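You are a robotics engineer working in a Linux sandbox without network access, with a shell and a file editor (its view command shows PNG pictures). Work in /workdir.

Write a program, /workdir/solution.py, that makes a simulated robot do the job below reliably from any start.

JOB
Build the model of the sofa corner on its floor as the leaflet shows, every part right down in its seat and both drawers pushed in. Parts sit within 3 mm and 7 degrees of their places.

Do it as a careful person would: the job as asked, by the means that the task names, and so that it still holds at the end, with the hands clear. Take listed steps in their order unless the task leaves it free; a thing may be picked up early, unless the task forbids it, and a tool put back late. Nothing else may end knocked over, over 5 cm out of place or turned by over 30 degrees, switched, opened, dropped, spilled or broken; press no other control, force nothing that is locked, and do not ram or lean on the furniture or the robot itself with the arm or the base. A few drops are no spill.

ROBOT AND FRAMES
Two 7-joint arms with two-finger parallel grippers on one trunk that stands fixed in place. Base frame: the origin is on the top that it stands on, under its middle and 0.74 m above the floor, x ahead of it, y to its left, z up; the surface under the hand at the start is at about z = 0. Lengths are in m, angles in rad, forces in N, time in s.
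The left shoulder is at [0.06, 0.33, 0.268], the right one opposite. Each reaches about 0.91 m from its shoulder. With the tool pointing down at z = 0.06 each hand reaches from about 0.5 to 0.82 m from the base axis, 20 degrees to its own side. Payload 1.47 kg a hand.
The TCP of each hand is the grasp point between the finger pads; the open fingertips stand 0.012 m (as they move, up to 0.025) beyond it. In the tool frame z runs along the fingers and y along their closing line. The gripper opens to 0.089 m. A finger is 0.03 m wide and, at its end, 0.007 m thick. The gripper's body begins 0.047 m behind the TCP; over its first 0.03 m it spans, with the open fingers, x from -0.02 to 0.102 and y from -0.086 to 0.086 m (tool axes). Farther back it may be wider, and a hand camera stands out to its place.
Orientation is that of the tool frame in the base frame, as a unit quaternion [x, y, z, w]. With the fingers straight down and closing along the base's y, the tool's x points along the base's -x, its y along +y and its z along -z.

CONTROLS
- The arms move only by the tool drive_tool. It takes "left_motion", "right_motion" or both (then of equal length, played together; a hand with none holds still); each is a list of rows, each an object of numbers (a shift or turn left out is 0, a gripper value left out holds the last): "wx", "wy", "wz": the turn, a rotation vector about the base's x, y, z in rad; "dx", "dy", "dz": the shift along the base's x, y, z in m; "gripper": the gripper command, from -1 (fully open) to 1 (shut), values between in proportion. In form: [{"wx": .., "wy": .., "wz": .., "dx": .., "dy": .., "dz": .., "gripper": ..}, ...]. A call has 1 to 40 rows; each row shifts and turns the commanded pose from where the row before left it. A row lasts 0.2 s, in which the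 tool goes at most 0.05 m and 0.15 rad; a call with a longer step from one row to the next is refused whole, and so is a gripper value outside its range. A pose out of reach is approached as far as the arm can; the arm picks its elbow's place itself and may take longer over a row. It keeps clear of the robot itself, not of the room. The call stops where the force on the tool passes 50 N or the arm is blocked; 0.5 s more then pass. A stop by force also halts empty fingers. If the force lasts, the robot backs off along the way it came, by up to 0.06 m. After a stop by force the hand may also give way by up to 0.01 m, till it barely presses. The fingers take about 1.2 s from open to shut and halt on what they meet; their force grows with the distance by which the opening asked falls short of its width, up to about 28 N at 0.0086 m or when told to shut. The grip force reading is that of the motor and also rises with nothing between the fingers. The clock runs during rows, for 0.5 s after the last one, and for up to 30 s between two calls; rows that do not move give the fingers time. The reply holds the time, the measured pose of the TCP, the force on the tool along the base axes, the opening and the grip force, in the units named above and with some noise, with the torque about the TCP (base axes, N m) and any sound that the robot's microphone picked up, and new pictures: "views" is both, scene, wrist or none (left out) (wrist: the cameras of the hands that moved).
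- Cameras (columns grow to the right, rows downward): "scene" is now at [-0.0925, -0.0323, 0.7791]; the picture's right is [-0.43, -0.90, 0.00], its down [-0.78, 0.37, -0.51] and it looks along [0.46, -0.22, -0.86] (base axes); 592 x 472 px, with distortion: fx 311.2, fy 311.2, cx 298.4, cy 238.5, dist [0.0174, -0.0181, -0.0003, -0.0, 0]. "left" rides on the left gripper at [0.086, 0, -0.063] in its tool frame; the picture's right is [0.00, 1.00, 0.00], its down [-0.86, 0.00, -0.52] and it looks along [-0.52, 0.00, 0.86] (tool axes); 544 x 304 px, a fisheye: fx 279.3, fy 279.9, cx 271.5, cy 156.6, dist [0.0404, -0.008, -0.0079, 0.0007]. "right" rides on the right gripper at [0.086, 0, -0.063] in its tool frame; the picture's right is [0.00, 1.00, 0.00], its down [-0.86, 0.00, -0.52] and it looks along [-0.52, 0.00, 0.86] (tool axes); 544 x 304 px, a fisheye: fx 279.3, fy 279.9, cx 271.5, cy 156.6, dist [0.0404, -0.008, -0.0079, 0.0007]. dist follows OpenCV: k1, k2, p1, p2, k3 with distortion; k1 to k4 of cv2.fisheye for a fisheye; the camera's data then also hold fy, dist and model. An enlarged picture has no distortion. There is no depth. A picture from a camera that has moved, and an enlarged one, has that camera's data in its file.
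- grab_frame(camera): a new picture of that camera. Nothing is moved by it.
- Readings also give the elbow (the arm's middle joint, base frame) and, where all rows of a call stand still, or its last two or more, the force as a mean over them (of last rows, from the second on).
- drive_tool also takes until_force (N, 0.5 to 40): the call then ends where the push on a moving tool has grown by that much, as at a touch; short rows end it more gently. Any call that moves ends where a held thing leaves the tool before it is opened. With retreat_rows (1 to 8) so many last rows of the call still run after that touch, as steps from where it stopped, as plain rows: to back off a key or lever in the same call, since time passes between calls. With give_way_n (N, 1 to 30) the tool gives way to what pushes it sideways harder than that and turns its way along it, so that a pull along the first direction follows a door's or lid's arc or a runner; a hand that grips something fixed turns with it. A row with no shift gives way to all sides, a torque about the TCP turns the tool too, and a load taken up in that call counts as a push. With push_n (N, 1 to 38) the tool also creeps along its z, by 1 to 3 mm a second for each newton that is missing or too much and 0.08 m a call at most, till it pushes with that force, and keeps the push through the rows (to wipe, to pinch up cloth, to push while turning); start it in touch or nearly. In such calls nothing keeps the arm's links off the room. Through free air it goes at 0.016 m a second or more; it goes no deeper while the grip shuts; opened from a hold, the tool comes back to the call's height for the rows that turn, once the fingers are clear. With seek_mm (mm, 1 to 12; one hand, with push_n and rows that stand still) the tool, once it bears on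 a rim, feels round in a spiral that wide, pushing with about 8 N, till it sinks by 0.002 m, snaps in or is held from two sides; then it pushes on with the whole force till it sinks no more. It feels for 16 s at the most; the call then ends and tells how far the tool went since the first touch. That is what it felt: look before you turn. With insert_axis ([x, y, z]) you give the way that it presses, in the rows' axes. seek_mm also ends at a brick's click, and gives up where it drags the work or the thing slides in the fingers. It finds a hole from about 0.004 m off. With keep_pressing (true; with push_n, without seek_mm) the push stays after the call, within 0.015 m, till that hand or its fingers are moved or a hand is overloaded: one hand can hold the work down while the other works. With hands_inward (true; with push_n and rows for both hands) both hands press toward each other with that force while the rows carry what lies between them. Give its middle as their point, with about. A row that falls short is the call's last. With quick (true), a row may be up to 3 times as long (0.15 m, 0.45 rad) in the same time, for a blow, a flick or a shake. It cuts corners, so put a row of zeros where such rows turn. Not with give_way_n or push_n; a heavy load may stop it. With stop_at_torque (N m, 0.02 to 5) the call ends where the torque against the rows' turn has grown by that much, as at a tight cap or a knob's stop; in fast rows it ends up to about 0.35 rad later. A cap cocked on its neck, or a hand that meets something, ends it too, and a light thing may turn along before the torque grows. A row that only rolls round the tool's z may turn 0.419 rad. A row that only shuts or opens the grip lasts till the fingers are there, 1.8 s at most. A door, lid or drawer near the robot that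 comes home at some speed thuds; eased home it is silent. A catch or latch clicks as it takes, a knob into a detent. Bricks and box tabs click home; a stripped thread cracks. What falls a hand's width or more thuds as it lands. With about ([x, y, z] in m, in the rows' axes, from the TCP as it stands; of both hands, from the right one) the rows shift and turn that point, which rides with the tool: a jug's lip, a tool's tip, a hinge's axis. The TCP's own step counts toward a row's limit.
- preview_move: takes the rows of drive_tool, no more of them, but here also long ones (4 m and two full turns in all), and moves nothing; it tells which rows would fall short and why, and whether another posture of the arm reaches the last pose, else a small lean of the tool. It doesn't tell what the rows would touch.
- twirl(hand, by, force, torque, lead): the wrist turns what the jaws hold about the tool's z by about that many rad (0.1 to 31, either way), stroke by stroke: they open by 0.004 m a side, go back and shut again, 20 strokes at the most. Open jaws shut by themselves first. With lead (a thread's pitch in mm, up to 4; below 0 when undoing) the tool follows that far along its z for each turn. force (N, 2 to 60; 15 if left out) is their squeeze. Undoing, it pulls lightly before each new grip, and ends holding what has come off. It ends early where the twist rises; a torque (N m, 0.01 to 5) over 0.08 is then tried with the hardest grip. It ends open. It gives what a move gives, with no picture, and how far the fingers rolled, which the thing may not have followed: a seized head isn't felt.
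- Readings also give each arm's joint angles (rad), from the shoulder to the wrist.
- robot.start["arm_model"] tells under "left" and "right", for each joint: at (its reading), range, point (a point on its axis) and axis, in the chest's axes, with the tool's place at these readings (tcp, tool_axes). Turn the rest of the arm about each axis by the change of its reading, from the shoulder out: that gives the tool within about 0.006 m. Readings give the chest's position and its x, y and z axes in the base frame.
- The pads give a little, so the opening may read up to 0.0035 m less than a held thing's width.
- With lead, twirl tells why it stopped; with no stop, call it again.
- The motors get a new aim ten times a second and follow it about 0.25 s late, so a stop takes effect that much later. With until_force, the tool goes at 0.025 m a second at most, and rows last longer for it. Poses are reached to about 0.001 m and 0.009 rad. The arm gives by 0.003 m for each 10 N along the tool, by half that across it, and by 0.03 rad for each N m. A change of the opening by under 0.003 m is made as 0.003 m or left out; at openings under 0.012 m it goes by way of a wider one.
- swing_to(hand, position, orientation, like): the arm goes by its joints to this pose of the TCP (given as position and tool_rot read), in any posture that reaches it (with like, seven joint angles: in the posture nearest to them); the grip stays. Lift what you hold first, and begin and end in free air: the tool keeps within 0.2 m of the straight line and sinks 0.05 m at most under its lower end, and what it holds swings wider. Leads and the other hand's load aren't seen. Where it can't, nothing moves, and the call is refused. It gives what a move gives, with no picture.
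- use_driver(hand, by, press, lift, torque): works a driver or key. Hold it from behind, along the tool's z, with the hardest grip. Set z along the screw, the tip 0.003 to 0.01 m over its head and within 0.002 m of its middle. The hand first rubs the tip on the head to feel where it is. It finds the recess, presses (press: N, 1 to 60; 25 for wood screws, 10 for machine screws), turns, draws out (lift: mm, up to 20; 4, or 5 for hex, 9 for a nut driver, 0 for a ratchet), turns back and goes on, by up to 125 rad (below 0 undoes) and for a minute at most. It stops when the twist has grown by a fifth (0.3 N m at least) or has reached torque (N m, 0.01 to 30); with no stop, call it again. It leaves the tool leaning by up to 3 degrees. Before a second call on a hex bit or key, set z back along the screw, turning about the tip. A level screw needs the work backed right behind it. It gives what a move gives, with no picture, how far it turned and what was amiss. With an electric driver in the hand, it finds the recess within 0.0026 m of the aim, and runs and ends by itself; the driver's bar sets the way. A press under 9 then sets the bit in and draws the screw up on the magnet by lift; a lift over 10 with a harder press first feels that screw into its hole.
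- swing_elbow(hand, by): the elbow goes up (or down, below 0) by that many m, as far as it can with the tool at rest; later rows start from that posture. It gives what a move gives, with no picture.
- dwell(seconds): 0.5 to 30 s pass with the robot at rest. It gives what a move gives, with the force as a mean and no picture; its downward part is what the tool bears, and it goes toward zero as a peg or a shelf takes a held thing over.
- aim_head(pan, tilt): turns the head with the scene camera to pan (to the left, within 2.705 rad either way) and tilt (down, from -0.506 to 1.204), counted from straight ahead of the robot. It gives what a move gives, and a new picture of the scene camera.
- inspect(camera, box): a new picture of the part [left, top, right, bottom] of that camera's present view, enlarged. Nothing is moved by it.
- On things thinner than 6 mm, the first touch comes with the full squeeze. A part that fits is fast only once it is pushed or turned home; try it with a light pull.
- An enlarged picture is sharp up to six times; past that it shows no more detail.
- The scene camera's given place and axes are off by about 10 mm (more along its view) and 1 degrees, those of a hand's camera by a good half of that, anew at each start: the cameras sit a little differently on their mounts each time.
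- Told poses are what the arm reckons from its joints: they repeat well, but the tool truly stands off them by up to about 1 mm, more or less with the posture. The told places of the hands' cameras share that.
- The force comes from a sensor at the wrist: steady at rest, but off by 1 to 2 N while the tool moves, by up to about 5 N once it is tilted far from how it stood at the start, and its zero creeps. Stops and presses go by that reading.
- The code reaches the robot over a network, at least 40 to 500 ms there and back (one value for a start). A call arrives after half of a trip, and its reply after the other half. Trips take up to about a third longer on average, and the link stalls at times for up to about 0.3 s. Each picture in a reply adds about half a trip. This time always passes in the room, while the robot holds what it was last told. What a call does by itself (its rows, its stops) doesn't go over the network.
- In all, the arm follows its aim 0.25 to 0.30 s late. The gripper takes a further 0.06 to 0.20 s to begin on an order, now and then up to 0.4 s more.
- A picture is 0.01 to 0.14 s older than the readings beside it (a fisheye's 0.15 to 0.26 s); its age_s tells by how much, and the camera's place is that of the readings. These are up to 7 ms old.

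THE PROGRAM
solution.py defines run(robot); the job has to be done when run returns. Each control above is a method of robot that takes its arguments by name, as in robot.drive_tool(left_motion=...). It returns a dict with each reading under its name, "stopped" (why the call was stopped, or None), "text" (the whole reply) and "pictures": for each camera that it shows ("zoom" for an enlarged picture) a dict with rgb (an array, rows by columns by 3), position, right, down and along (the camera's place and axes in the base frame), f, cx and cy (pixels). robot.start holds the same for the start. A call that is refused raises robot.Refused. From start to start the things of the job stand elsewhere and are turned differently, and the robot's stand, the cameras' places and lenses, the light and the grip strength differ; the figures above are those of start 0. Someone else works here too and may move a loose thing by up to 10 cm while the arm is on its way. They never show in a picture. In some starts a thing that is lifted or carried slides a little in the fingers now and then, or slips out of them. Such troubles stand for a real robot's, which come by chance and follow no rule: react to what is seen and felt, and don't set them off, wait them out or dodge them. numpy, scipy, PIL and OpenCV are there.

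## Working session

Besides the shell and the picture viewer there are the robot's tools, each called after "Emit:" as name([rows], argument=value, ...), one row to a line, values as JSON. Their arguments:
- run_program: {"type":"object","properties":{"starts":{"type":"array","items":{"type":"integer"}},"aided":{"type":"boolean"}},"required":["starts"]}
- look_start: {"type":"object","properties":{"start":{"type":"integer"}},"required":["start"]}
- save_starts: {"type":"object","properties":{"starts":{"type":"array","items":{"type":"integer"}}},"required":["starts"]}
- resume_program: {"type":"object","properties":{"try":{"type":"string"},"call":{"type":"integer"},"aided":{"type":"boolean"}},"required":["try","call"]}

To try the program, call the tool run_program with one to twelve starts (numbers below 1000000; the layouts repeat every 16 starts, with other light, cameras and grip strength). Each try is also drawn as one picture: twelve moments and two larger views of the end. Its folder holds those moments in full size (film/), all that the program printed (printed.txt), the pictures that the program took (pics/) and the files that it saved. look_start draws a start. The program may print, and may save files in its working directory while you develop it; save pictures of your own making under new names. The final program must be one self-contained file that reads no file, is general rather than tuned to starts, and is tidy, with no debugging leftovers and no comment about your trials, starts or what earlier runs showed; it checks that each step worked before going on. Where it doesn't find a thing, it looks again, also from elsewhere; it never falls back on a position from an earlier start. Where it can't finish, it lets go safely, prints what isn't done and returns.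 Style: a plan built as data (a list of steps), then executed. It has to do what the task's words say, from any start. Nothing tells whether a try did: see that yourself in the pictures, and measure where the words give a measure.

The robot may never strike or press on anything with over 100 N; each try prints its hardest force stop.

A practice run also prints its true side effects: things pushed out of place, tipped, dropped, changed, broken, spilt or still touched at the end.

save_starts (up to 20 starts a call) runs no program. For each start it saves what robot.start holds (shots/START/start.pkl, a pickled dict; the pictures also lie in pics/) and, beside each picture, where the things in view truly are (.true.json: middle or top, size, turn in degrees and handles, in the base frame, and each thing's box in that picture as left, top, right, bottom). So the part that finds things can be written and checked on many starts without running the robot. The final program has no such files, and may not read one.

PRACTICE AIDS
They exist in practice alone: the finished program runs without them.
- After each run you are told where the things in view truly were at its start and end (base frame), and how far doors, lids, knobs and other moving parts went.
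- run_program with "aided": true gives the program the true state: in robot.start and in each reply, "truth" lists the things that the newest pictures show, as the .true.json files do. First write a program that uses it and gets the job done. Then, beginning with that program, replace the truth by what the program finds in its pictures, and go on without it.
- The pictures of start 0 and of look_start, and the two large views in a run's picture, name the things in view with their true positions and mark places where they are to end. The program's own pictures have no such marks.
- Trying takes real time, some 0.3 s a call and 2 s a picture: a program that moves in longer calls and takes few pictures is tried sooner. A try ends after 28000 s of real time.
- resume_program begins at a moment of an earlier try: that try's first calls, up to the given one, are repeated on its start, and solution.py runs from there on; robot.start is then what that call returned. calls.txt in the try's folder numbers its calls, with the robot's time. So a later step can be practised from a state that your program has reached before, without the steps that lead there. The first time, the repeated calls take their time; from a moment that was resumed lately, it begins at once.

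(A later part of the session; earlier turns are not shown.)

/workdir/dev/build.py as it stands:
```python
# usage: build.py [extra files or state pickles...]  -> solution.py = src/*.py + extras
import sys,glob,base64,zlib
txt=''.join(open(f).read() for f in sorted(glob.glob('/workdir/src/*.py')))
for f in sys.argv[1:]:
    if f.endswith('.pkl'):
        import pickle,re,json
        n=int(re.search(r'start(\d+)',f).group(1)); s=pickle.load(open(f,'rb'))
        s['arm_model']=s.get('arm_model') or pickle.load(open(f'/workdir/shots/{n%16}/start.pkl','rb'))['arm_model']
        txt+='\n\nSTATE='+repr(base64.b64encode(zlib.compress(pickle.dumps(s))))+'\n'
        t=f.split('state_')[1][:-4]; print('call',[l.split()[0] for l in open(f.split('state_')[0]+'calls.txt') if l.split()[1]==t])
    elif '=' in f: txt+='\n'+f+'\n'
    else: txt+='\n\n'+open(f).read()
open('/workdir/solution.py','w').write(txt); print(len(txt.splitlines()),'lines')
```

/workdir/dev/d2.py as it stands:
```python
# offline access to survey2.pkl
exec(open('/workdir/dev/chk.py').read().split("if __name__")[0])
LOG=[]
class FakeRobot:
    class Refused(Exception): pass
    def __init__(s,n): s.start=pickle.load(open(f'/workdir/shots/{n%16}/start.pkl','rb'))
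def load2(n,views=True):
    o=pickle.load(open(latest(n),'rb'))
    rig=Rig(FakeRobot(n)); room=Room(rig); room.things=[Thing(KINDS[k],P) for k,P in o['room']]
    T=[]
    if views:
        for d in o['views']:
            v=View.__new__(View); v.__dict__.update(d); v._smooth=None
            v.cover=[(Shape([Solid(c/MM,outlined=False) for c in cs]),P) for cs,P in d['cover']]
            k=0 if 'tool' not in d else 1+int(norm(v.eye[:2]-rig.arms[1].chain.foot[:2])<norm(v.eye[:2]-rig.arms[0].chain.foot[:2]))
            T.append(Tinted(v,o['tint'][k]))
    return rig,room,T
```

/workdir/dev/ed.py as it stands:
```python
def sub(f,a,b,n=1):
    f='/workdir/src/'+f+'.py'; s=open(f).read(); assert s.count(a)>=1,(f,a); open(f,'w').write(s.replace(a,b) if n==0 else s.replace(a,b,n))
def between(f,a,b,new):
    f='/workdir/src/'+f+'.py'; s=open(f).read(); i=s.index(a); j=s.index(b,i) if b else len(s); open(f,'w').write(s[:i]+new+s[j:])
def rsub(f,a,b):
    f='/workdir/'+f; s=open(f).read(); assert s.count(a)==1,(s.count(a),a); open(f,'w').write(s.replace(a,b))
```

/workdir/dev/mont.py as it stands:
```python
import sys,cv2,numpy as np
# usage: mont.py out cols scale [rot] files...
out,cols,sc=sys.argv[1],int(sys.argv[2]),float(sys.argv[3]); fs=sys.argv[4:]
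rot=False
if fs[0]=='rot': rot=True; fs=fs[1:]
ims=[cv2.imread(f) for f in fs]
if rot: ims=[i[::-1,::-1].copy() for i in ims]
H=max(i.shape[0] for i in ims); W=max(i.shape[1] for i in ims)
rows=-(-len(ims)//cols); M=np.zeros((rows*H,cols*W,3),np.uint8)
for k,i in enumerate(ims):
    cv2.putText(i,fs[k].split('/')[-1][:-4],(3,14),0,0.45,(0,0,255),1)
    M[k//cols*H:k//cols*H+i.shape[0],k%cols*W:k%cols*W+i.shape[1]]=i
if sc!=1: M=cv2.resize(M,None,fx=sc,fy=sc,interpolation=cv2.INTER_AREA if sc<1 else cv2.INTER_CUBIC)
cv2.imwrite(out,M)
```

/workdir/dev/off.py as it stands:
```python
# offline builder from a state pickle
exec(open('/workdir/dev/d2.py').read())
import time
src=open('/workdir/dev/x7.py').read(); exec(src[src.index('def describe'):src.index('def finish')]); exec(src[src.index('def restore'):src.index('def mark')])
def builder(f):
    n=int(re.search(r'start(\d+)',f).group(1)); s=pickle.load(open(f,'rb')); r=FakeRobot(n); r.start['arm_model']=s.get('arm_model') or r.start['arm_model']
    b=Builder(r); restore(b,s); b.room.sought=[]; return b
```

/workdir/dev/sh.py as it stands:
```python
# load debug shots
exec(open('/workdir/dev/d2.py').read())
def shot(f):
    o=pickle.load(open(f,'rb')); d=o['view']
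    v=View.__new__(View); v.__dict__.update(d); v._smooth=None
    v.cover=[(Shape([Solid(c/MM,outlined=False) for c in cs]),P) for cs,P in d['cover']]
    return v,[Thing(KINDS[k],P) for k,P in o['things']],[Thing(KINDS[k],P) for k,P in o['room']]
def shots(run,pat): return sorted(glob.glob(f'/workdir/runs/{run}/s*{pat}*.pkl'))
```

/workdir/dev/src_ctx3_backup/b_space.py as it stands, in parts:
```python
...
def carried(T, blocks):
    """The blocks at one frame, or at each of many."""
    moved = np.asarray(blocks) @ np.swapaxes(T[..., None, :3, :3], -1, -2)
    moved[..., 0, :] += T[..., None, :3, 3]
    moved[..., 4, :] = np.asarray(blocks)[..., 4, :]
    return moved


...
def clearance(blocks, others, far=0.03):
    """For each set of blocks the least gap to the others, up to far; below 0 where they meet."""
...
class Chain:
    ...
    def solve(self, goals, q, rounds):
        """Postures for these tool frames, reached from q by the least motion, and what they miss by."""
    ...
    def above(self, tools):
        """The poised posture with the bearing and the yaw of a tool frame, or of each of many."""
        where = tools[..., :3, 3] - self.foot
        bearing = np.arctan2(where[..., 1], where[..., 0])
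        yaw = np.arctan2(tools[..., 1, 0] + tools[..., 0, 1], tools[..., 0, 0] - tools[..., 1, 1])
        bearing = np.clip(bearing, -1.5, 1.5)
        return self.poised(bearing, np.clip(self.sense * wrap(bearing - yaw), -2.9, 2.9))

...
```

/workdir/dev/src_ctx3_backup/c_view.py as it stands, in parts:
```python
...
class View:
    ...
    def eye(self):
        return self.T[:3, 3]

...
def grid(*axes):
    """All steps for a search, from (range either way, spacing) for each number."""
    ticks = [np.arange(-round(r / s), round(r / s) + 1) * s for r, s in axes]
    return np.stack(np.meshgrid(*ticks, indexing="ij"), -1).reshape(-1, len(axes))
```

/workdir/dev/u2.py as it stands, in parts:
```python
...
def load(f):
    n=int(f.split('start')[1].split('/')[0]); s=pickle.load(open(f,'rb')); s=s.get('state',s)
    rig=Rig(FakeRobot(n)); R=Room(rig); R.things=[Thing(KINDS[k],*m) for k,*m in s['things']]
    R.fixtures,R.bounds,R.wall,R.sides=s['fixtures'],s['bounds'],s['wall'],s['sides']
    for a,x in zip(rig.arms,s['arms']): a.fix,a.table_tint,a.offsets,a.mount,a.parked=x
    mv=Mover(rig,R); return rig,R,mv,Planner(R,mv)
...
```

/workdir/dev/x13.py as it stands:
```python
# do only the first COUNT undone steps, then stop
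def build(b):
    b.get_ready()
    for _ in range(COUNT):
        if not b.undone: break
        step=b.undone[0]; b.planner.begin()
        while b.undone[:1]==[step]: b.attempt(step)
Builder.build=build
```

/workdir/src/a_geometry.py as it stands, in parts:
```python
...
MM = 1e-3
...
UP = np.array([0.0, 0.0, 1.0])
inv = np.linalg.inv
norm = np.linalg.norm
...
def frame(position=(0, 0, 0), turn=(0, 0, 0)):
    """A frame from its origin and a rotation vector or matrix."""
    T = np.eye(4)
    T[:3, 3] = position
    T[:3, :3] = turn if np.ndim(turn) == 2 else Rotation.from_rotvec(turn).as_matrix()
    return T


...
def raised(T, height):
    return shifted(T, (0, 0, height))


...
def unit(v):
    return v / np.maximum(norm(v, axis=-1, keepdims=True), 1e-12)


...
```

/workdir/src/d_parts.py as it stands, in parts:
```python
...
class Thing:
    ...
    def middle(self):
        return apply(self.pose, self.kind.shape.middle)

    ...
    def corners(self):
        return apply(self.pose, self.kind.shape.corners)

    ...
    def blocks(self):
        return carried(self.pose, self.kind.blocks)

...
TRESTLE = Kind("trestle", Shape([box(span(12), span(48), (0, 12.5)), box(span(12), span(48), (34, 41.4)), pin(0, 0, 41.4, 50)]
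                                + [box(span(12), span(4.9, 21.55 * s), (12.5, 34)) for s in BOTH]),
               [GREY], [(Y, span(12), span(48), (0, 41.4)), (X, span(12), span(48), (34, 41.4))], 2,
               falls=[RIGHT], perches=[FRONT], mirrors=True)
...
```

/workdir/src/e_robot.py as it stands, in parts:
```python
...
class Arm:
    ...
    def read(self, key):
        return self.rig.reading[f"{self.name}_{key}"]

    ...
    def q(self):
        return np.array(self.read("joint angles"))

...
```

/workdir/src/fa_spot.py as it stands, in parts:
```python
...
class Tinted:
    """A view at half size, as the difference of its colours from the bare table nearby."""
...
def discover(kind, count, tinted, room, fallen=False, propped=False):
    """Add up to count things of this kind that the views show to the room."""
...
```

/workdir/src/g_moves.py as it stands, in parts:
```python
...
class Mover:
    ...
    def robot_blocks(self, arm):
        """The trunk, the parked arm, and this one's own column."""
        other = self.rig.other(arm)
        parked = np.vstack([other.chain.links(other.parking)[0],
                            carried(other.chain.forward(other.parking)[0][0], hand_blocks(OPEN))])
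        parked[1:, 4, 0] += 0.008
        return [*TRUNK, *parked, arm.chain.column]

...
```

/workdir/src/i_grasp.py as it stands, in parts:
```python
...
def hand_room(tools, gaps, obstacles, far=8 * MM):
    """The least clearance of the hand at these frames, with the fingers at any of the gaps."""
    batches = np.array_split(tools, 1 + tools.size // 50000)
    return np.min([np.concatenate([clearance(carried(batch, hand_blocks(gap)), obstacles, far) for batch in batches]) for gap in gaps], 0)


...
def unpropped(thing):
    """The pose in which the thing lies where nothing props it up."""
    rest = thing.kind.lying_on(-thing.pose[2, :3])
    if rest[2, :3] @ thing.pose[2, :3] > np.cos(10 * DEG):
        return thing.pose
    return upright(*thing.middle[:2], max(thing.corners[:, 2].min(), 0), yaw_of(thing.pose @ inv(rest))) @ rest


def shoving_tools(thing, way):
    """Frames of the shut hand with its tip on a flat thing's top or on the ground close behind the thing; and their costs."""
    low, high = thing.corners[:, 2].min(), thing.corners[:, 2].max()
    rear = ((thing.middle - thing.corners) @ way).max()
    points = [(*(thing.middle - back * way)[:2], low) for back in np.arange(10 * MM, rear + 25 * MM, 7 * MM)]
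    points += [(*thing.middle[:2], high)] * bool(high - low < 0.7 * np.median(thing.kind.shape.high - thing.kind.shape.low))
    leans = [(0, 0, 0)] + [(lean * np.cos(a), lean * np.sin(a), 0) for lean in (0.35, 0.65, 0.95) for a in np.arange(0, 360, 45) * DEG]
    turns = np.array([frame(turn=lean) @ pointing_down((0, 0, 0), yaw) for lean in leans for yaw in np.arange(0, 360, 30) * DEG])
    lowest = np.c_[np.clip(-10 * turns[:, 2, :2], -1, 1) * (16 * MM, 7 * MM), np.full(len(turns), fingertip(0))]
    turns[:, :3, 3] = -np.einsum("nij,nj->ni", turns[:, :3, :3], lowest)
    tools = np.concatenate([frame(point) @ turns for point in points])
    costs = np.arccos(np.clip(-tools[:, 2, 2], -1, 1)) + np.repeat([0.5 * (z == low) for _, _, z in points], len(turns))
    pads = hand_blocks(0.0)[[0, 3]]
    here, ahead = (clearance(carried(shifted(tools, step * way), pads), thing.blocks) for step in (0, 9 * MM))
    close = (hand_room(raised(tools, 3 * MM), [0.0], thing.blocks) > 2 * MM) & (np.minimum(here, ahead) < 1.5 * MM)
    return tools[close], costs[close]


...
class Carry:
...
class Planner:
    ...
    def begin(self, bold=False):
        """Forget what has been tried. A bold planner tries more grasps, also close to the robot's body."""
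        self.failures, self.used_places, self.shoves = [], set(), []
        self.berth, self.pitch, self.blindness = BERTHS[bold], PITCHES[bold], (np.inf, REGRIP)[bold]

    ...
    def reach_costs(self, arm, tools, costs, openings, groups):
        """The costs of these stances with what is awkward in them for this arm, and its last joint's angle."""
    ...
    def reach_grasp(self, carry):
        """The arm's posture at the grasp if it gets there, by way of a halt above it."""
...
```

```bash
cd /workdir; cat > dev/aa6.py <<'E'
import re
exec(open('/workdir/dev/off.py').read()); exec(open('/workdir/dev/sh.py').read().split("read())\n")[1])
b=builder('/workdir/runs/058_start74/state_1946.7.pkl')
V=[shot(f)[0] for f in shots('058_start74','again')[-3:]]
T=[Tinted(v,b.rig.arms[1].table_tint) for v in V]
t=discover(TRESTLE,1,T,b.room,True,True)[0]; pickle.dump(t.pose,open('/workdir/dev/lean.pkl','wb'))
print(t.corners[:,2].min(),unpropped(t).round(3))
obstacles=b.room.blocks([t])[1:]
steps = grid((0.09, 0.015), (0.09, 0.015), (0, 1))
sweeps = np.array([[frame(share * step) for share in np.linspace(0, 1, 8)] for step in steps if 0.02 < norm(step) < 0.11])
gaps = clearance(carried(sweeps @ raised(t.pose, 2 * MM), t.kind.bulk), obstacles)
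ok=(gaps >= np.minimum(gaps[:, :1] - 0.2 * MM, 4 * MM)).all(1); print(gaps[0,0],ok.sum(),(sweeps[ok,-1,:2,3]*1e3).astype(int).tolist())
sw=b.planner.sweeps(t); print(len(sw))
for sweep in sw:
    tools,costs=shoving_tools(t,unit(sweep[-1,:3,3])); n=[(sweep[-1,:2,3]*1e3).astype(int).tolist(),len(tools)]
    for along in sweep:
        room=hand_room(raised(along@tools,4*MM),[0.0],obstacles); tools=tools[room>2.5*MM]
    n.append(len(tools))
    if len(tools): n.append(round(hand_room(tools,[0.0],b.mover.robot_blocks(b.rig.arms[1]),0.03).max()*1e3))
    print(n,end=' ')
E
python dev/aa6.py
```

```text
-0.0004097326887025979 [[-0.   -0.98 -0.2   0.18]
 [ 0.   -0.2   0.98 -0.38]
 [-1.    0.    0.    0.01]
 [ 0.    0.    0.    1.  ]]
-0.0006555156060773226 40 [[-75, -75], [-60, -90], [-60, -75], [-60, -60], [-45, -90], [-45, -75], [-45, -60], [-45, -45], [-45, 90], [-30, -90], [-30, -75], [-30, -60], [-30, -45], [-30, -30], [-30, 45], [-30, 60], [-30, 75], [-30, 90], [-15, -90], [-15, -75], [-15, -60], [-15, -45], [-15, -30], [-15, -15], [-15, 15], [-15, 30], [-15, 45], [-15, 60], [-15, 75], [-15, 90], [0, -90], [0, -75], [0, -60], [0, -45], [0, -30], [0, 30], [0, 45], [0, 60], [0, 75], [0, 90]]
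17
[[0, -90], 124, 2, 16] [[-15, -90], 122, 2, 23] [[0, -75], 124, 2, 16] [[-30, -90], 96, 0] [[-15, -75], 122, 1, 15] [[-30, -75], 104, 0] [[-30, -60], 92, 0] [[-30, -45], 125, 0] [[-30, -30], 98, 0] [[-30, 90], 156, 0] [[-15, 90], 110, 1, 23] [[-15, -60], 124, 2, 17] [[-45, -90], 92, 0] [[-15, -45], 96, 0] [[-15, 75], 110, 1, 24] [[-45, 90], 132, 0] [[-30, 75], 152, 0] 
```

```bash
cd /workdir; cat > dev/aa7.py <<'E'
import re
exec(open('/workdir/dev/off.py').read())
b=builder('/workdir/runs/058_start74/state_1946.7.pkl'); t=Thing(TRESTLE,pickle.load(open('/workdir/dev/lean.pkl','rb'))); b.room.things.append(t)
b.planner.begin(True); P=b.planner; obstacles=b.room.blocks([t])[1:]
for sweep in P.sweeps(t):
    tools,costs=shoving_tools(t,unit(sweep[-1,:3,3]))
    for along in sweep:
        room=hand_room(raised(along@tools,4*MM),[0.0],obstacles); tools,costs=tools[room>2.5*MM],costs[room>2.5*MM]
    for tool in tools:
        ends=np.stack([tool[None],sweep[-1]@tool[None]],1); out=[]
        for arm in b.mover.working_arms:
            out.append(P.reach_costs(arm,ends,np.zeros((1,2)),np.zeros((1,2)),np.arange(1))[0][0])
        arm=b.rig.arms[1]; q,miss=arm.chain.solve(ends[0],arm.chain.above(ends[0]),14)
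        c=Carry(arm, t, 0.0, np.eye(4), inv(t.pose) @ tool, 0.0, 0.0, sweep[-1] @ t.pose, 0 * UP, 0.0, "shove")
        print(sweep[-1,:2,3]*1e3,(tool[:3,3]*1e3).round(),tool[:3,0],tool[:3,2],out,q[:,3],P.reach_grasp(c) is not None)
print(arm.chain.high)
E
python dev/aa7.py
```

```text
[  0. -90.] [ 167. -303.   28.] [ 0.46 -0.82 -0.33] [-0.24  0.24 -0.94] [array([inf, inf]), array([ inf, 1.32])] [3.29 3.15] False
[  0. -90.] [ 166. -306.   28.] [ 0.81 -0.5  -0.3 ] [-0.34  0.   -0.94] [array([inf, inf]), array([ inf, 1.51])] [3.2  3.17] False
[-15. -90.] [ 174. -304.   28.] [ 0.46 -0.82 -0.33] [-0.24  0.24 -0.94] [array([inf, inf]), array([ inf, 2.58])] [3.26 3.17] False
[-15. -90.] [ 173. -306.   28.] [ 0.81 -0.5  -0.3 ] [-0.34  0.   -0.94] [array([1.56,  inf]), array([1.84,  inf])] [3.18 3.19] True
[  0. -75.] [ 167. -303.   28.] [ 0.46 -0.82 -0.33] [-0.24  0.24 -0.94] [array([inf, inf]), array([ inf, 2.63])] [3.29 3.18] False
[  0. -75.] [ 166. -306.   28.] [ 0.81 -0.5  -0.3 ] [-0.34  0.   -0.94] [array([inf, inf]), array([inf, inf])] [3.2  3.18] False
[-15. -75.] [ 176. -304.   28.] [ 0.46 -0.82 -0.33] [-0.24  0.24 -0.94] [array([inf, inf]), array([inf, inf])] [3.25 3.19] False
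[-15.  90.] [ 174. -401.   28.] [ 0.46  0.82 -0.33] [-0.24 -0.24 -0.94] [array([ inf, 4.72]), array([inf, inf])] [3.27 3.25] False
[-15. -60.] [ 176. -312.   28.] [ 0.46 -0.82 -0.33] [-0.24  0.24 -0.94] [array([inf, inf]), array([inf, inf])] [3.25 3.21] False
[-15. -60.] [ 178. -305.   28.] [ 0.46 -0.82 -0.33] [-0.24  0.24 -0.94] [array([inf, inf]), array([inf, inf])] [3.25 3.21] False
[-15.  75.] [ 176. -401.   28.] [ 0.46  0.82 -0.33] [-0.24 -0.24 -0.94] [array([ inf, 6.14]), array([inf, inf])] [3.27 3.27] False
[3.05 2.06 3.05 3.21 3.05 3.11 3.05]
```

```bash
cd /workdir; python - <<'E'
exec(open('/workdir/dev/ed.py').read())
sub('i_grasp','''    points += [(*thing.middle[:2], high)] * bool(high - low < 0.7 * np.median(thing.kind.shape.high - thing.kind.shape.low))
''','''    if high - low < 0.7 * np.median(thing.kind.shape.high - thing.kind.shape.low) or unpropped(thing) is not thing.pose:
        points += [(*thing.middle[:2], z) for z in np.arange(high, thing.middle[2], -3 * MM)]
''')
sub('i_grasp','''with its tip on a flat thing's top or on the ground close behind the thing; and their costs."""''','''with its tip on the ground close behind a thing, or on top of a flat or leaning one; and their costs."""''')
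E
python dev/aa4.py | tail -2; grep -n "" runs/058_start74/calls.txt | tail -3;  cp runs/058_start74/calls.txt /tmp/c.txt; grep " 1747.3 \| 1946.7 " /tmp/c.txt; python dev/build.py dev/x7.py dev/x13.py runs/058_start74/state_1747.3.pkl COUNT=1
```

```text
('shove', 'R trestle from [ 174. -353.   20.] w0 t-37/-37 m0/0 h[-23, -12, 37] so0', array([ 178.74, -467.07,   20.13])) 6.752362251281738
('shove', 'R trestle from [ 174. -353.   20.] w0 t-37/-37 m0/0 h[-23, -12, 37] so0', array([ 178.74, -467.07,   20.13])) 15.927557945251465
1270:1270 2165.3 s swing_to
1271:1271 2166.7 s aim_head
1272:1272 2166.8 s inspect
996 1747.3 s drive_tool
1144 1946.7 s drive_tool
call ['996']
2809 lines
```

Emit:
resume_program(try="058_start74", call=996)

```text
start 74: the program ran to its end; ended at 2056 s after 185 calls; force stops 0; side effects: none; picture: runs/059_start74/film.png
truly, at the start (base frame, m): model sofa leg middle [0.063, -0.155, 0.02], turned 144.0 degrees; model sofa leg middle [0.151, -0.295, 0.006], turned 125.0 degrees; model sofa leg middle [0.421, 0.041, 0.02], turned 147.0 degrees; model sofa leg middle [0.108, 0.111, 0.02], turned 60.0 degrees; model sofa base middle [0.34, 0.08, 0.012], turned -92.0 degrees; model seat pad middle [0.445, 0.187, 0.007], turned -106.0 degrees; model armrest middle [0.347, 0.23, 0.016], turned 27.0 degrees; model seat pad middle [0.475, -0.251, 0.007], turned -67.0 degrees; model armrest middle [0.171, 0.205, 0.016], turned 137.0 degrees; model sofa back middle [0.479, 0.024, 0.025], turned 80.0 degrees; model table trestle middle [0.115, -0.404, 0.025], turned -94.0 degrees; model table trestle middle [0.194, -0.55, 0.025], turned -78.0 degrees; model table top middle [0.297, -0.508, 0.005], turned -97.0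 degrees; model lamp stand middle [0.409, -0.779, 0.056], turned 57.0 degrees; model sideboard middle [0.1, -0.571, 0.039], turned 70.0 degrees; model drawer middle [0.295, -0.66, 0.01], turned -57.0 degrees
truly, at the end (base frame, m): model sofa leg middle [0.323, -0.286, 0.039], turned 90.0 degrees; model sofa leg middle [0.323, -0.154, 0.039], turned 129.0 degrees; model sofa base middle [0.341, -0.221, 0.064], turned -90.0 degrees; model seat pad middle [0.333, -0.188, 0.075], turned -90.0 degrees; model armrest middle [0.333, -0.146, 0.084], turned 90.0 degrees; model seat pad middle [0.332, -0.253, 0.075], turned -90.0 degrees; model armrest middle [0.333, -0.296, 0.084], turned 90.0 degrees; model sofa back middle [0.362, -0.222, 0.093], turned -90.0 degrees; model table trestle middle [0.246, -0.252, 0.045], turned 90.0 degrees; model table trestle middle [0.246, -0.188, 0.045], turned 90.0 degrees; model table top middle [0.297, -0.508, 0.005], turned -97.0 degrees; model lamp stand middle [0.409, -0.779, 0.056], turned 57.0 degrees; model lampshade middle [0.141, -0.706, 0.014], turned 153.0 degrees; model sideboard middle [0.1, -0.571, 0.039], turned 70.0 degrees; model drawer middle [0.295, -0.66, 0.01], turned -57.0 degrees; model drawer middle [0.376, -0.699, 0.01], turned -71.0 degrees
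right trestle: the trestle is not clearly seen in its seat.
328 s
Not done: table top, lamp stand, lampshade, sideboard, vase, left drawer, right drawer, window.
```

```bash
cd /workdir; grep -v "^review\|^preview" runs/059_start74/log.txt | cut -c1-150
```

```text
== right trestle t 1745.40 150
found trestle [ 169.43 -356.2     6.  ] [-1.  0.  0.] 102.64 ([0.37, 0.78, 0.83], 0.84)
== right trestle t 1771.70 175
shove R trestle from [ 169. -356.    6.] w0 t-37/-37 m0/0 h[-15, 13, 17] so0 to [ 174.9  -470.59    6.  ] [-1.  0.  0.]
== right trestle t 1818.30 195
neighbour sideboard 0.85 1.00
found trestle [ 168.56 -446.47    6.  ] [-1.  0.  0.] 102.92 ([0.77, 0.83, 0.85], 0.82)
== right trestle t 1847.60 218
set down R trestle from [ 169. -446.    6.] w48 t-15/-15 m9/9 h[-2, 0, 8] so14 to [455.  60.   6.] [-1.  0.  0.]
look trestle [-0.47 -0.38  0.  ] -0.19 0.67 1.00
grip 48.00 48.00 [-1.42 -0.06  0.23  0.97  6.43 -4.39] 0.42 0.97 0.87
held trestle [-0.    0.11  0.02 -0.37 -0.6  -3.22] 0.95
set down [ 0.17  0.23 -0.31  2.07  2.04  3.37]
== right trestle t 1897.40 238
seat R trestle from [430.  60.   6.] w48 t60/-30 m9/5 h[-12, 0, 26] so22 to [ 246.11 -251.73   20.  ] [0. 0. 1.]
look trestle [1.16 0.45 0.  ] 0.27 0.73 1.00
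grip 48.00 48.00 [ 0.04  0.08 -0.13  0.34  0.75 -0.48] 0.42 0.84 0.92
held trestle [ 0.08 -0.07  0.12  0.6   1.11  0.5 ] 0.70 [ 0.19 -0.35] 0.73 [ 0.43 -7.13] 0.77
floor [-0.13  0.16 -0.06 -0.05  0.05 -0.17] [0.46 0.27 0.4 ] 0.76 0.21
insert False short 0.36 off [ 0.34  0.54  0.36 -8.7   1.39  1.88] [-1.2 -2.   7.6]
floor [-0.02 -0.27 -0.03 -0.05  0.1  -1.04] [0.35 0.2  0.39] 0.79 0.28
after [  0.08   0.16   0.1   -0.52 -17.33   4.27] 0.69 0.85
TROUBLE the trestle is not clearly seen in its seat
== right trestle t 1928.40 253
at seat trestle [ 0.15  0.05  0.86 -9.24 -0.81 -2.21] 0.76 0.85
caught [ -0.27  -0.2    0.87 -10.16   8.46  -0.68] 0.76
floor pose [ 340.15 -219.84    0.  ] -90.07
```

```bash
cd /workdir; for f in x8 x9 x10 x11 x12; do echo "## $f"; head -30 dev/$f.py | cut -c1-200; done
```

```text
## x8
def say(*a): pass
def run(robot):
    import pickle
    rd=[robot.start]
    def tool():
        r=rd[0]; return frame(r["right_position"],Rotation.from_quat(r["right_tool_rot"]).as_matrix())
    def go(T,pace=0.04,g=None,**o):
        rows=as_rows(paced([tool(),T],pace))+[{}]
        if g is not None: rows[0]={**rows[0],"gripper":1-2*g/OPEN}
        rd[0]=robot.drive_tool(right_motion=rows[:40],**o); return rd[0]["stopped"]
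    def grip(g): rd[0]=robot.drive_tool(right_motion=[{"gripper":1-2*g/OPEN}])
    def P(x,y,z,yaw=0): return frame((x*MM,y*MM,z*MM),(upright(0,0,0,yaw*DEG)@frame(turn=(np.pi,0,0)))[:3,:3])
    go(P(333,-169,140,15)); go(P(333,-169,140,-90)); go(P(333,-169,40,-90),0.01); grip(0); go(P(333,-169,80,-90)); go(P(330,-470,80,-90)); go(P(330,-470,40,-90),0.01); grip(0.04)
    go(P(330,-470,140,-90)); go(P(300,-220,140,0)); grip(0)
    for yaw,x0s in ((0,(10,17,24,31,38,46)),(180,(10,24,38,-50,-57,-64,-71))):
        go(P(330,-220,140,yaw*0.6)); go(P(330,-220,140,yaw))
        for x0 in x0s:
            X=346-x0 if yaw==0 else 386+x0
            if X>400: continue
            out=[]
            for z in (28,36,42,47,53):
                go(P(X,-190,z,yaw)); s=go(P(X,-146,z,yaw),0.002,until_force=2.0); p=tool()[:3,3]/MM
                out.append(f"z{p[2]-97.4:.0f}:{-122-p[1]:.1f}{'' if s else '-'}")
                go(P(X,-190,z,yaw))
            print(yaw,f"x {x0}..{x0+40}",*out)
    go(P(330,-220,140,180)); grip(0.036)
    robot.aim_head(pan=-0.3,tilt=1.0)
    for k,(yaw,tilt) in enumerate(((180,0),(120,0.6),(180,0.8),(240,0.6))):
        T=P(330,-60,330,yaw); T=frame(T[:3,3],Rotation.from_rotvec((0,tilt,0)).as_matrix()@T[:3,:3]); go(P(330,-100,330,yaw)); go(T)
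        v=View(robot.grab_frame(camera="scene")["pictures"]["scene"]); c=v.project(apply(tool(),(0.02,0,-0.06)))
## x9
def say(*a): pass
def run(robot):
    import pickle
    rig=Rig(robot); room=Room(rig); mv=Mover(rig,room); mv.park_both()
    arm=rig.arms[1]; out=[]
    for gap in (0.03,0.066):
      for yaw in (0,45,90,135,180,-135,-90,-45):
        def tool(r,z,tilt,side=0):
            return frame(arm.chain.foot+(r,0,z),(frame(turn=(0,tilt*DEG,0))@frame(turn=(side*DEG,0,0))@upright(0,0,0,yaw*DEG)@DOWN)[:3,:3])
        arm.swing(arm.chain.above(tool(0.3,0.2,0))); arm.set_gap(gap)
        for tilt,side in ((0,0),(15,0),(30,0),(45,0),(60,0),(0,30),(0,-30),(0,50),(0,-50)):
          for z in (0.02,0.08):
            frames=[tool(0.33,0.2,tilt,side),tool(0.3,z,tilt,side)]+[tool(r,z,tilt,side) for r in np.arange(0.26,0.04,-0.006)]
            t=robot.preview_move(right_motion=as_rows([arm.aim,*frames]))["text"]
            out.append((gap,yaw,tilt,side,z,arm.q,arm.aim,np.array(frames),t))
    pickle.dump(out,open('probe.pkl','wb'))
    for o in out[:6]: print(o[:5],o[-1][:600])
## x10
# deliberate drops
DROPS=dict(p=0.4,window=0.0,rng=None,done=set())
_bring=Worker.bring
def bring(self,carry):
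    b=BUILDER[0]; arm=carry.arm; step=CURRENT[0]
    if DROPS['rng'] is None: DROPS['rng']=np.random.default_rng(int(b.rig.robot.start['pictures']['scene']['rgb'].sum()))
    rng=DROPS['rng']; p=DROPS.get(carry.thing.kind.name,DROPS['p'])
    if step in DROPS['done'] or rng.random()>p:
        DROPS['done'].add(step); return _bring(self,carry)
    DROPS['done'].add(step)
    load=(carry.thing,inv(carry.hold)); goal=shifted(carry.landing,carry.standoff)@carry.hold
    path=next((p for p,_ in self.mover.routes(arm,arm.aim,arm.q,goal,carry.width,load)[:6] if arm.can_follow(p[1:])),None)
    if path is None: return _bring(self,carry)
    if rng.random()<0.4:
        k=int(rng.integers(10,30)); arm.drive(path[:7],path[6:k],rest=0); how=f'across {k}'
    else:
        arm.drive(raised(arm.aim,rng.uniform(0.06,0.11)),rest=0); how='lift'
    obst=self.mover.obstacles(arm,[carry.thing])
    for _ in range(8):
        a=rng.uniform(0,6.28); ang=rng.uniform(0.1,0.7)
        T=frame(arm.aim[:3,3],Rotation.from_rotvec(ang*np.array([np.cos(a),np.sin(a),0])).as_matrix()@arm.aim[:3,:3])
        if clearance(carried(T,hand_blocks(OPEN)),obst)>0.012 and clearance(carried(T@load[1],carry.thing.kind.bulk),obst)>0.004 and self.mover.line(arm,arm.aim,arm.q,T) is not None and arm.can_follow
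            arm.drive(T,rest=0); how+=f' tilt {ang/DEG:.0f}'; break
    arm.set_gap(min(carry.width+0.03,OPEN)); arm.play([{}]*3)
    say('DROP',carry.thing.kind.name,how); print('DROP',step,how)
    check_hold(carry)
Worker.bring=bring
CURRENT=[None]
_attempt=Builder.attempt
class Skipped: pass
## x11
# insertion experiments
def build(b):
    b.get_ready(); step=next(s for s in PLAN if s.name==STEP); target=b.target(step); W=b.worker; CURRENT=step
    carry=next(filter(None,(b.planner.carry(t,target) for t in b.room.loose(step.kind))))
    say(describe(carry)); b.fetch(carry,False); arm=carry.arm; carrier=b.room.of(step.carrier)[0]
    entry=target.entry; way=unit(entry); L=norm(entry)
    def hover(g): arm.drive(shifted(g,-entry-6*MM*way),shifted(g,-entry-2.5*MM*way),rest=1)
    def short(g): return (g[:3,3]-arm.tool[:3,3])@way
    def back(g): arm.drive(shifted(arm.aim,-(max(L-short(g),0)+5*MM)*way),pace=0.004,rest=2)
    def home():
        g=W.sight_seat(carry,carrier)
        for o in [(0,0),(0,0),(1,0),(-1,0),(0,1),(0,-1),(2,0),(-2,0),(1,1),(1,-1),(-1,1),(-1,-1),(3,0),(-3,0)]:
            h=shifted(g,(o[0]*ex+o[1]*ey)*0.8*MM); hover(h); arm.drive(shifted(h,3*MM*way),pace=CREEP,rest=0,until_force=10)
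            if short(h)<2.5*MM: return True
            back(h)
    nominal=carry.landing@carry.hold; hold=carry.hold; ey=nominal[:3,1]; ex=np.cross(ey,way)
    def regrip():
        arm.set_gap(carry.width+8*MM); arm.drive(raised(centre,4*MM),centre,pace=0.004,rest=2); arm.set_gap(0); carry.hold=hold
    assert home(); centre=arm.tool.copy(); centre[:3,:3]=nominal[:3,:3]; centre[2,3]=nominal[2,3]; regrip(); back(centre)
    for name,act in STRATEGIES.items():
        for o in OFFSETS:
            g=shifted(centre,(o[0]*ex+o[1]*ey)*MM); hover(g); f0=arm.force; t0=b.rig.reading['time_s']; p0=arm.tool[:3,3]-centre[:3,3]
            st=act(arm,g,way,L,ex,ey); s=short(g); p=arm.tool[:3,3]-centre[:3,3]; f=arm.force-f0; tq=np.array(arm.read('ft_torque')); dt=b.rig.reading['time_s']-t0
            line=f'TRIAL {name} {o} pre {p0@ex*1e3:.1f},{p0@ey*1e3:.1f} short {s*1e3:.1f} at {p@ex*1e3:.1f},{p@ey*1e3:.1f} f {f@ex:.1f},{f@ey:.1f},{f[2]:.1f} {dt:.0f}s'
            back(g); view=arm.picture(carry.landing[:3,3],0.06); h=refit_held(view,carry.thing.kind,hold,())
            d=step_between(view.tool@inv(hold),view.tool@inv(h)); say(line,'slid',(d[[2]]*1e3).round(1),'foot',round(d[:3]@ex*1e3,1),'pitch',round(d[3:]@ey*1e3))
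            if np.abs(h-hold).max()>0.03 or abs(d[2])>0.8*MM:
                carry.hold=h
                if not home(): say('LOST'); return
                regrip(); back(centre)
## x12
OFFSETS=[(0,0),(0.7,0),(0,0.7),(-0.7,0),(0,-0.7),(1.4,0),(0,1.4),(-1.4,0),(0,-1.4),(2.1,0),(0,2.1),(-2.1,0),(0,-2.1),(3,0),(0,3)]
STRATEGIES=dict(u12=creep(until_force=12))
```

```bash
cd /workdir && wc -l src/*.py solution.py && cat dev/clean.py && cat dev/names.py && cat dev/last.sh
```

```text
   192 src/a_geometry.py
   177 src/b_space.py
   181 src/c_view.py
   166 src/d_parts.py
   208 src/e_robot.py
    96 src/f_sight.py
   255 src/fa_spot.py
   202 src/g_moves.py
   230 src/h_survey.py
   432 src/i_grasp.py
   390 src/j_work.py
   198 src/k_plan.py
  2809 solution.py
  5536 total
# solution.py = src without the debugging lines
import glob,re,ast
txt=''.join(open(f).read() for f in sorted(glob.glob('/workdir/src/*.py')))
def cut(a,b=''):
    global txt
    assert txt.count(a)==1,(txt.count(a),a); txt=txt.replace(a,b)
cut('''        for k, t in enumerate(tinted):
            show("again"''','''            show("again"''')
cut('''        for view in views:
            show("review"''','''            show("review"''')
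cut('''            if contrasts and max(contrasts) < 0.25:
''')
cut('stopped = arm.drive([*way, raised(aim','arm.drive([*way, raised(aim')
cut('stopped = arm.drive([shifted(home, share','arm.drive([shifted(home, share')
cut('stopped = arm.drive(push,','arm.drive(push,')
cut('''        leaflet, result = max((refit(guess, [view], (), 0.032, 8 * DEG, (8, 5, 4)) for guess in guesses), key=lambda pair: pair[1].evidence)''',
    '''        leaflet = max((refit(guess, [view], (), 0.032, 8 * DEG, (8, 5, 4)) for guess in guesses), key=lambda pair: pair[1].evidence)[0]''')
cut('''        found, result = refit(leaflet, [seen.view for seen in tinted], (), 0.012, 3 * DEG, (8, 5, 4))''',
    '''        leaflet.pose = refit(leaflet, [seen.view for seen in tinted], (), 0.012, 3 * DEG, (8, 5, 4))[0].pose''')
cut('''        leaflet.pose = found.pose
''')
cut('''        error, result = floor_error(view, floor.pose, self.room.cover([floor]))
        seen =''','''        error = floor_error(view, floor.pose, self.room.cover([floor]))[0]
        seen =''')
cut('''    @property
    def force(self):
        return np.array(self.read("ft_force"))

''')
drop=re.compile(r'\s*(say\(|show\(|mark\(|notes \+?=|LOG\.append|thing\.info|ROOM\[0\]|finish\(builder|print\(arm\.name, len|if "fall short" in reply\["text"\]: say)')
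txt=''.join(l for l in txt.splitlines(True) if not drop.match(l))
assert not re.search(r'\b(say|show|mark|describe|clock|finish)\(|\bnotes\b|\bLOG\b|\bROOM\b|\.info\b',txt)
tree=ast.parse(txt)
for fn in [n for n in ast.walk(tree) if isinstance(n,ast.FunctionDef)]:
    st={n.id for n in ast.walk(fn) if isinstance(n,ast.Name) and isinstance(n.ctx,ast.Store)}|{a.arg for a in fn.args.args}
    ld={n.id for n in ast.walk(fn) if isinstance(n,ast.Name) and isinstance(n.ctx,ast.Load)}
    if st-ld-{'_','self'}: print('unused in',fn.name,st-ld-{'_','self'})
attrs=[n for n in ast.walk(tree) if isinstance(n,ast.Attribute)]
loaded={n.attr for n in attrs if isinstance(n.ctx,ast.Load)}|{n.id for n in ast.walk(tree) if isinstance(n,ast.Name) and isinstance(n.ctx,ast.Load)}
print('attributes never read',{n.attr for n in attrs if isinstance(n.ctx,ast.Store)}-loaded)
print('functions never used',{n.name for n in ast.walk(tree) if isinstance(n,(ast.FunctionDef,ast.ClassDef))}-loaded)
open('/workdir/solution.py','w').write(txt); print(len(txt.splitlines()),'lines; longest',max(map(len,txt.splitlines())))
import ast,builtins,dis,types,re
src=open('/workdir/solution.py').read(); code=compile(src,'s','exec')
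defined=set(dir(builtins)); used=set()
def walk(c,top):
    for i in dis.get_instructions(c):
        if i.opname in('STORE_NAME','STORE_GLOBAL'): defined.add(i.argval)
        if i.opname in('LOAD_GLOBAL','LOAD_NAME'): used.add(i.argval)
    for k in c.co_consts:
        if isinstance(k,types.CodeType): walk(k,False)
walk(code,True)
print('undefined',used-defined-{'__annotations__'})
tree=ast.parse(src); attrs={n.attr for n in ast.walk(tree) if isinstance(n,ast.Attribute)}
print('unused',[n for n in sorted(defined-set(dir(builtins))) if n not in used and n not in attrs and not n.startswith('__')])
# usage: last.sh run starts...  -> pics/m.png of two of the last review pictures for each
r=$1; shift; fs=""
for s in "$@"; do fs="$fs $(ls runs/${r}_start$s/pics/*.png | sort -t/ -k4 -n | tail -3 | head -2)"; done
rm -f pics/m.png; python dev/mont.py pics/m.png 4 0.72 rot $fs
```

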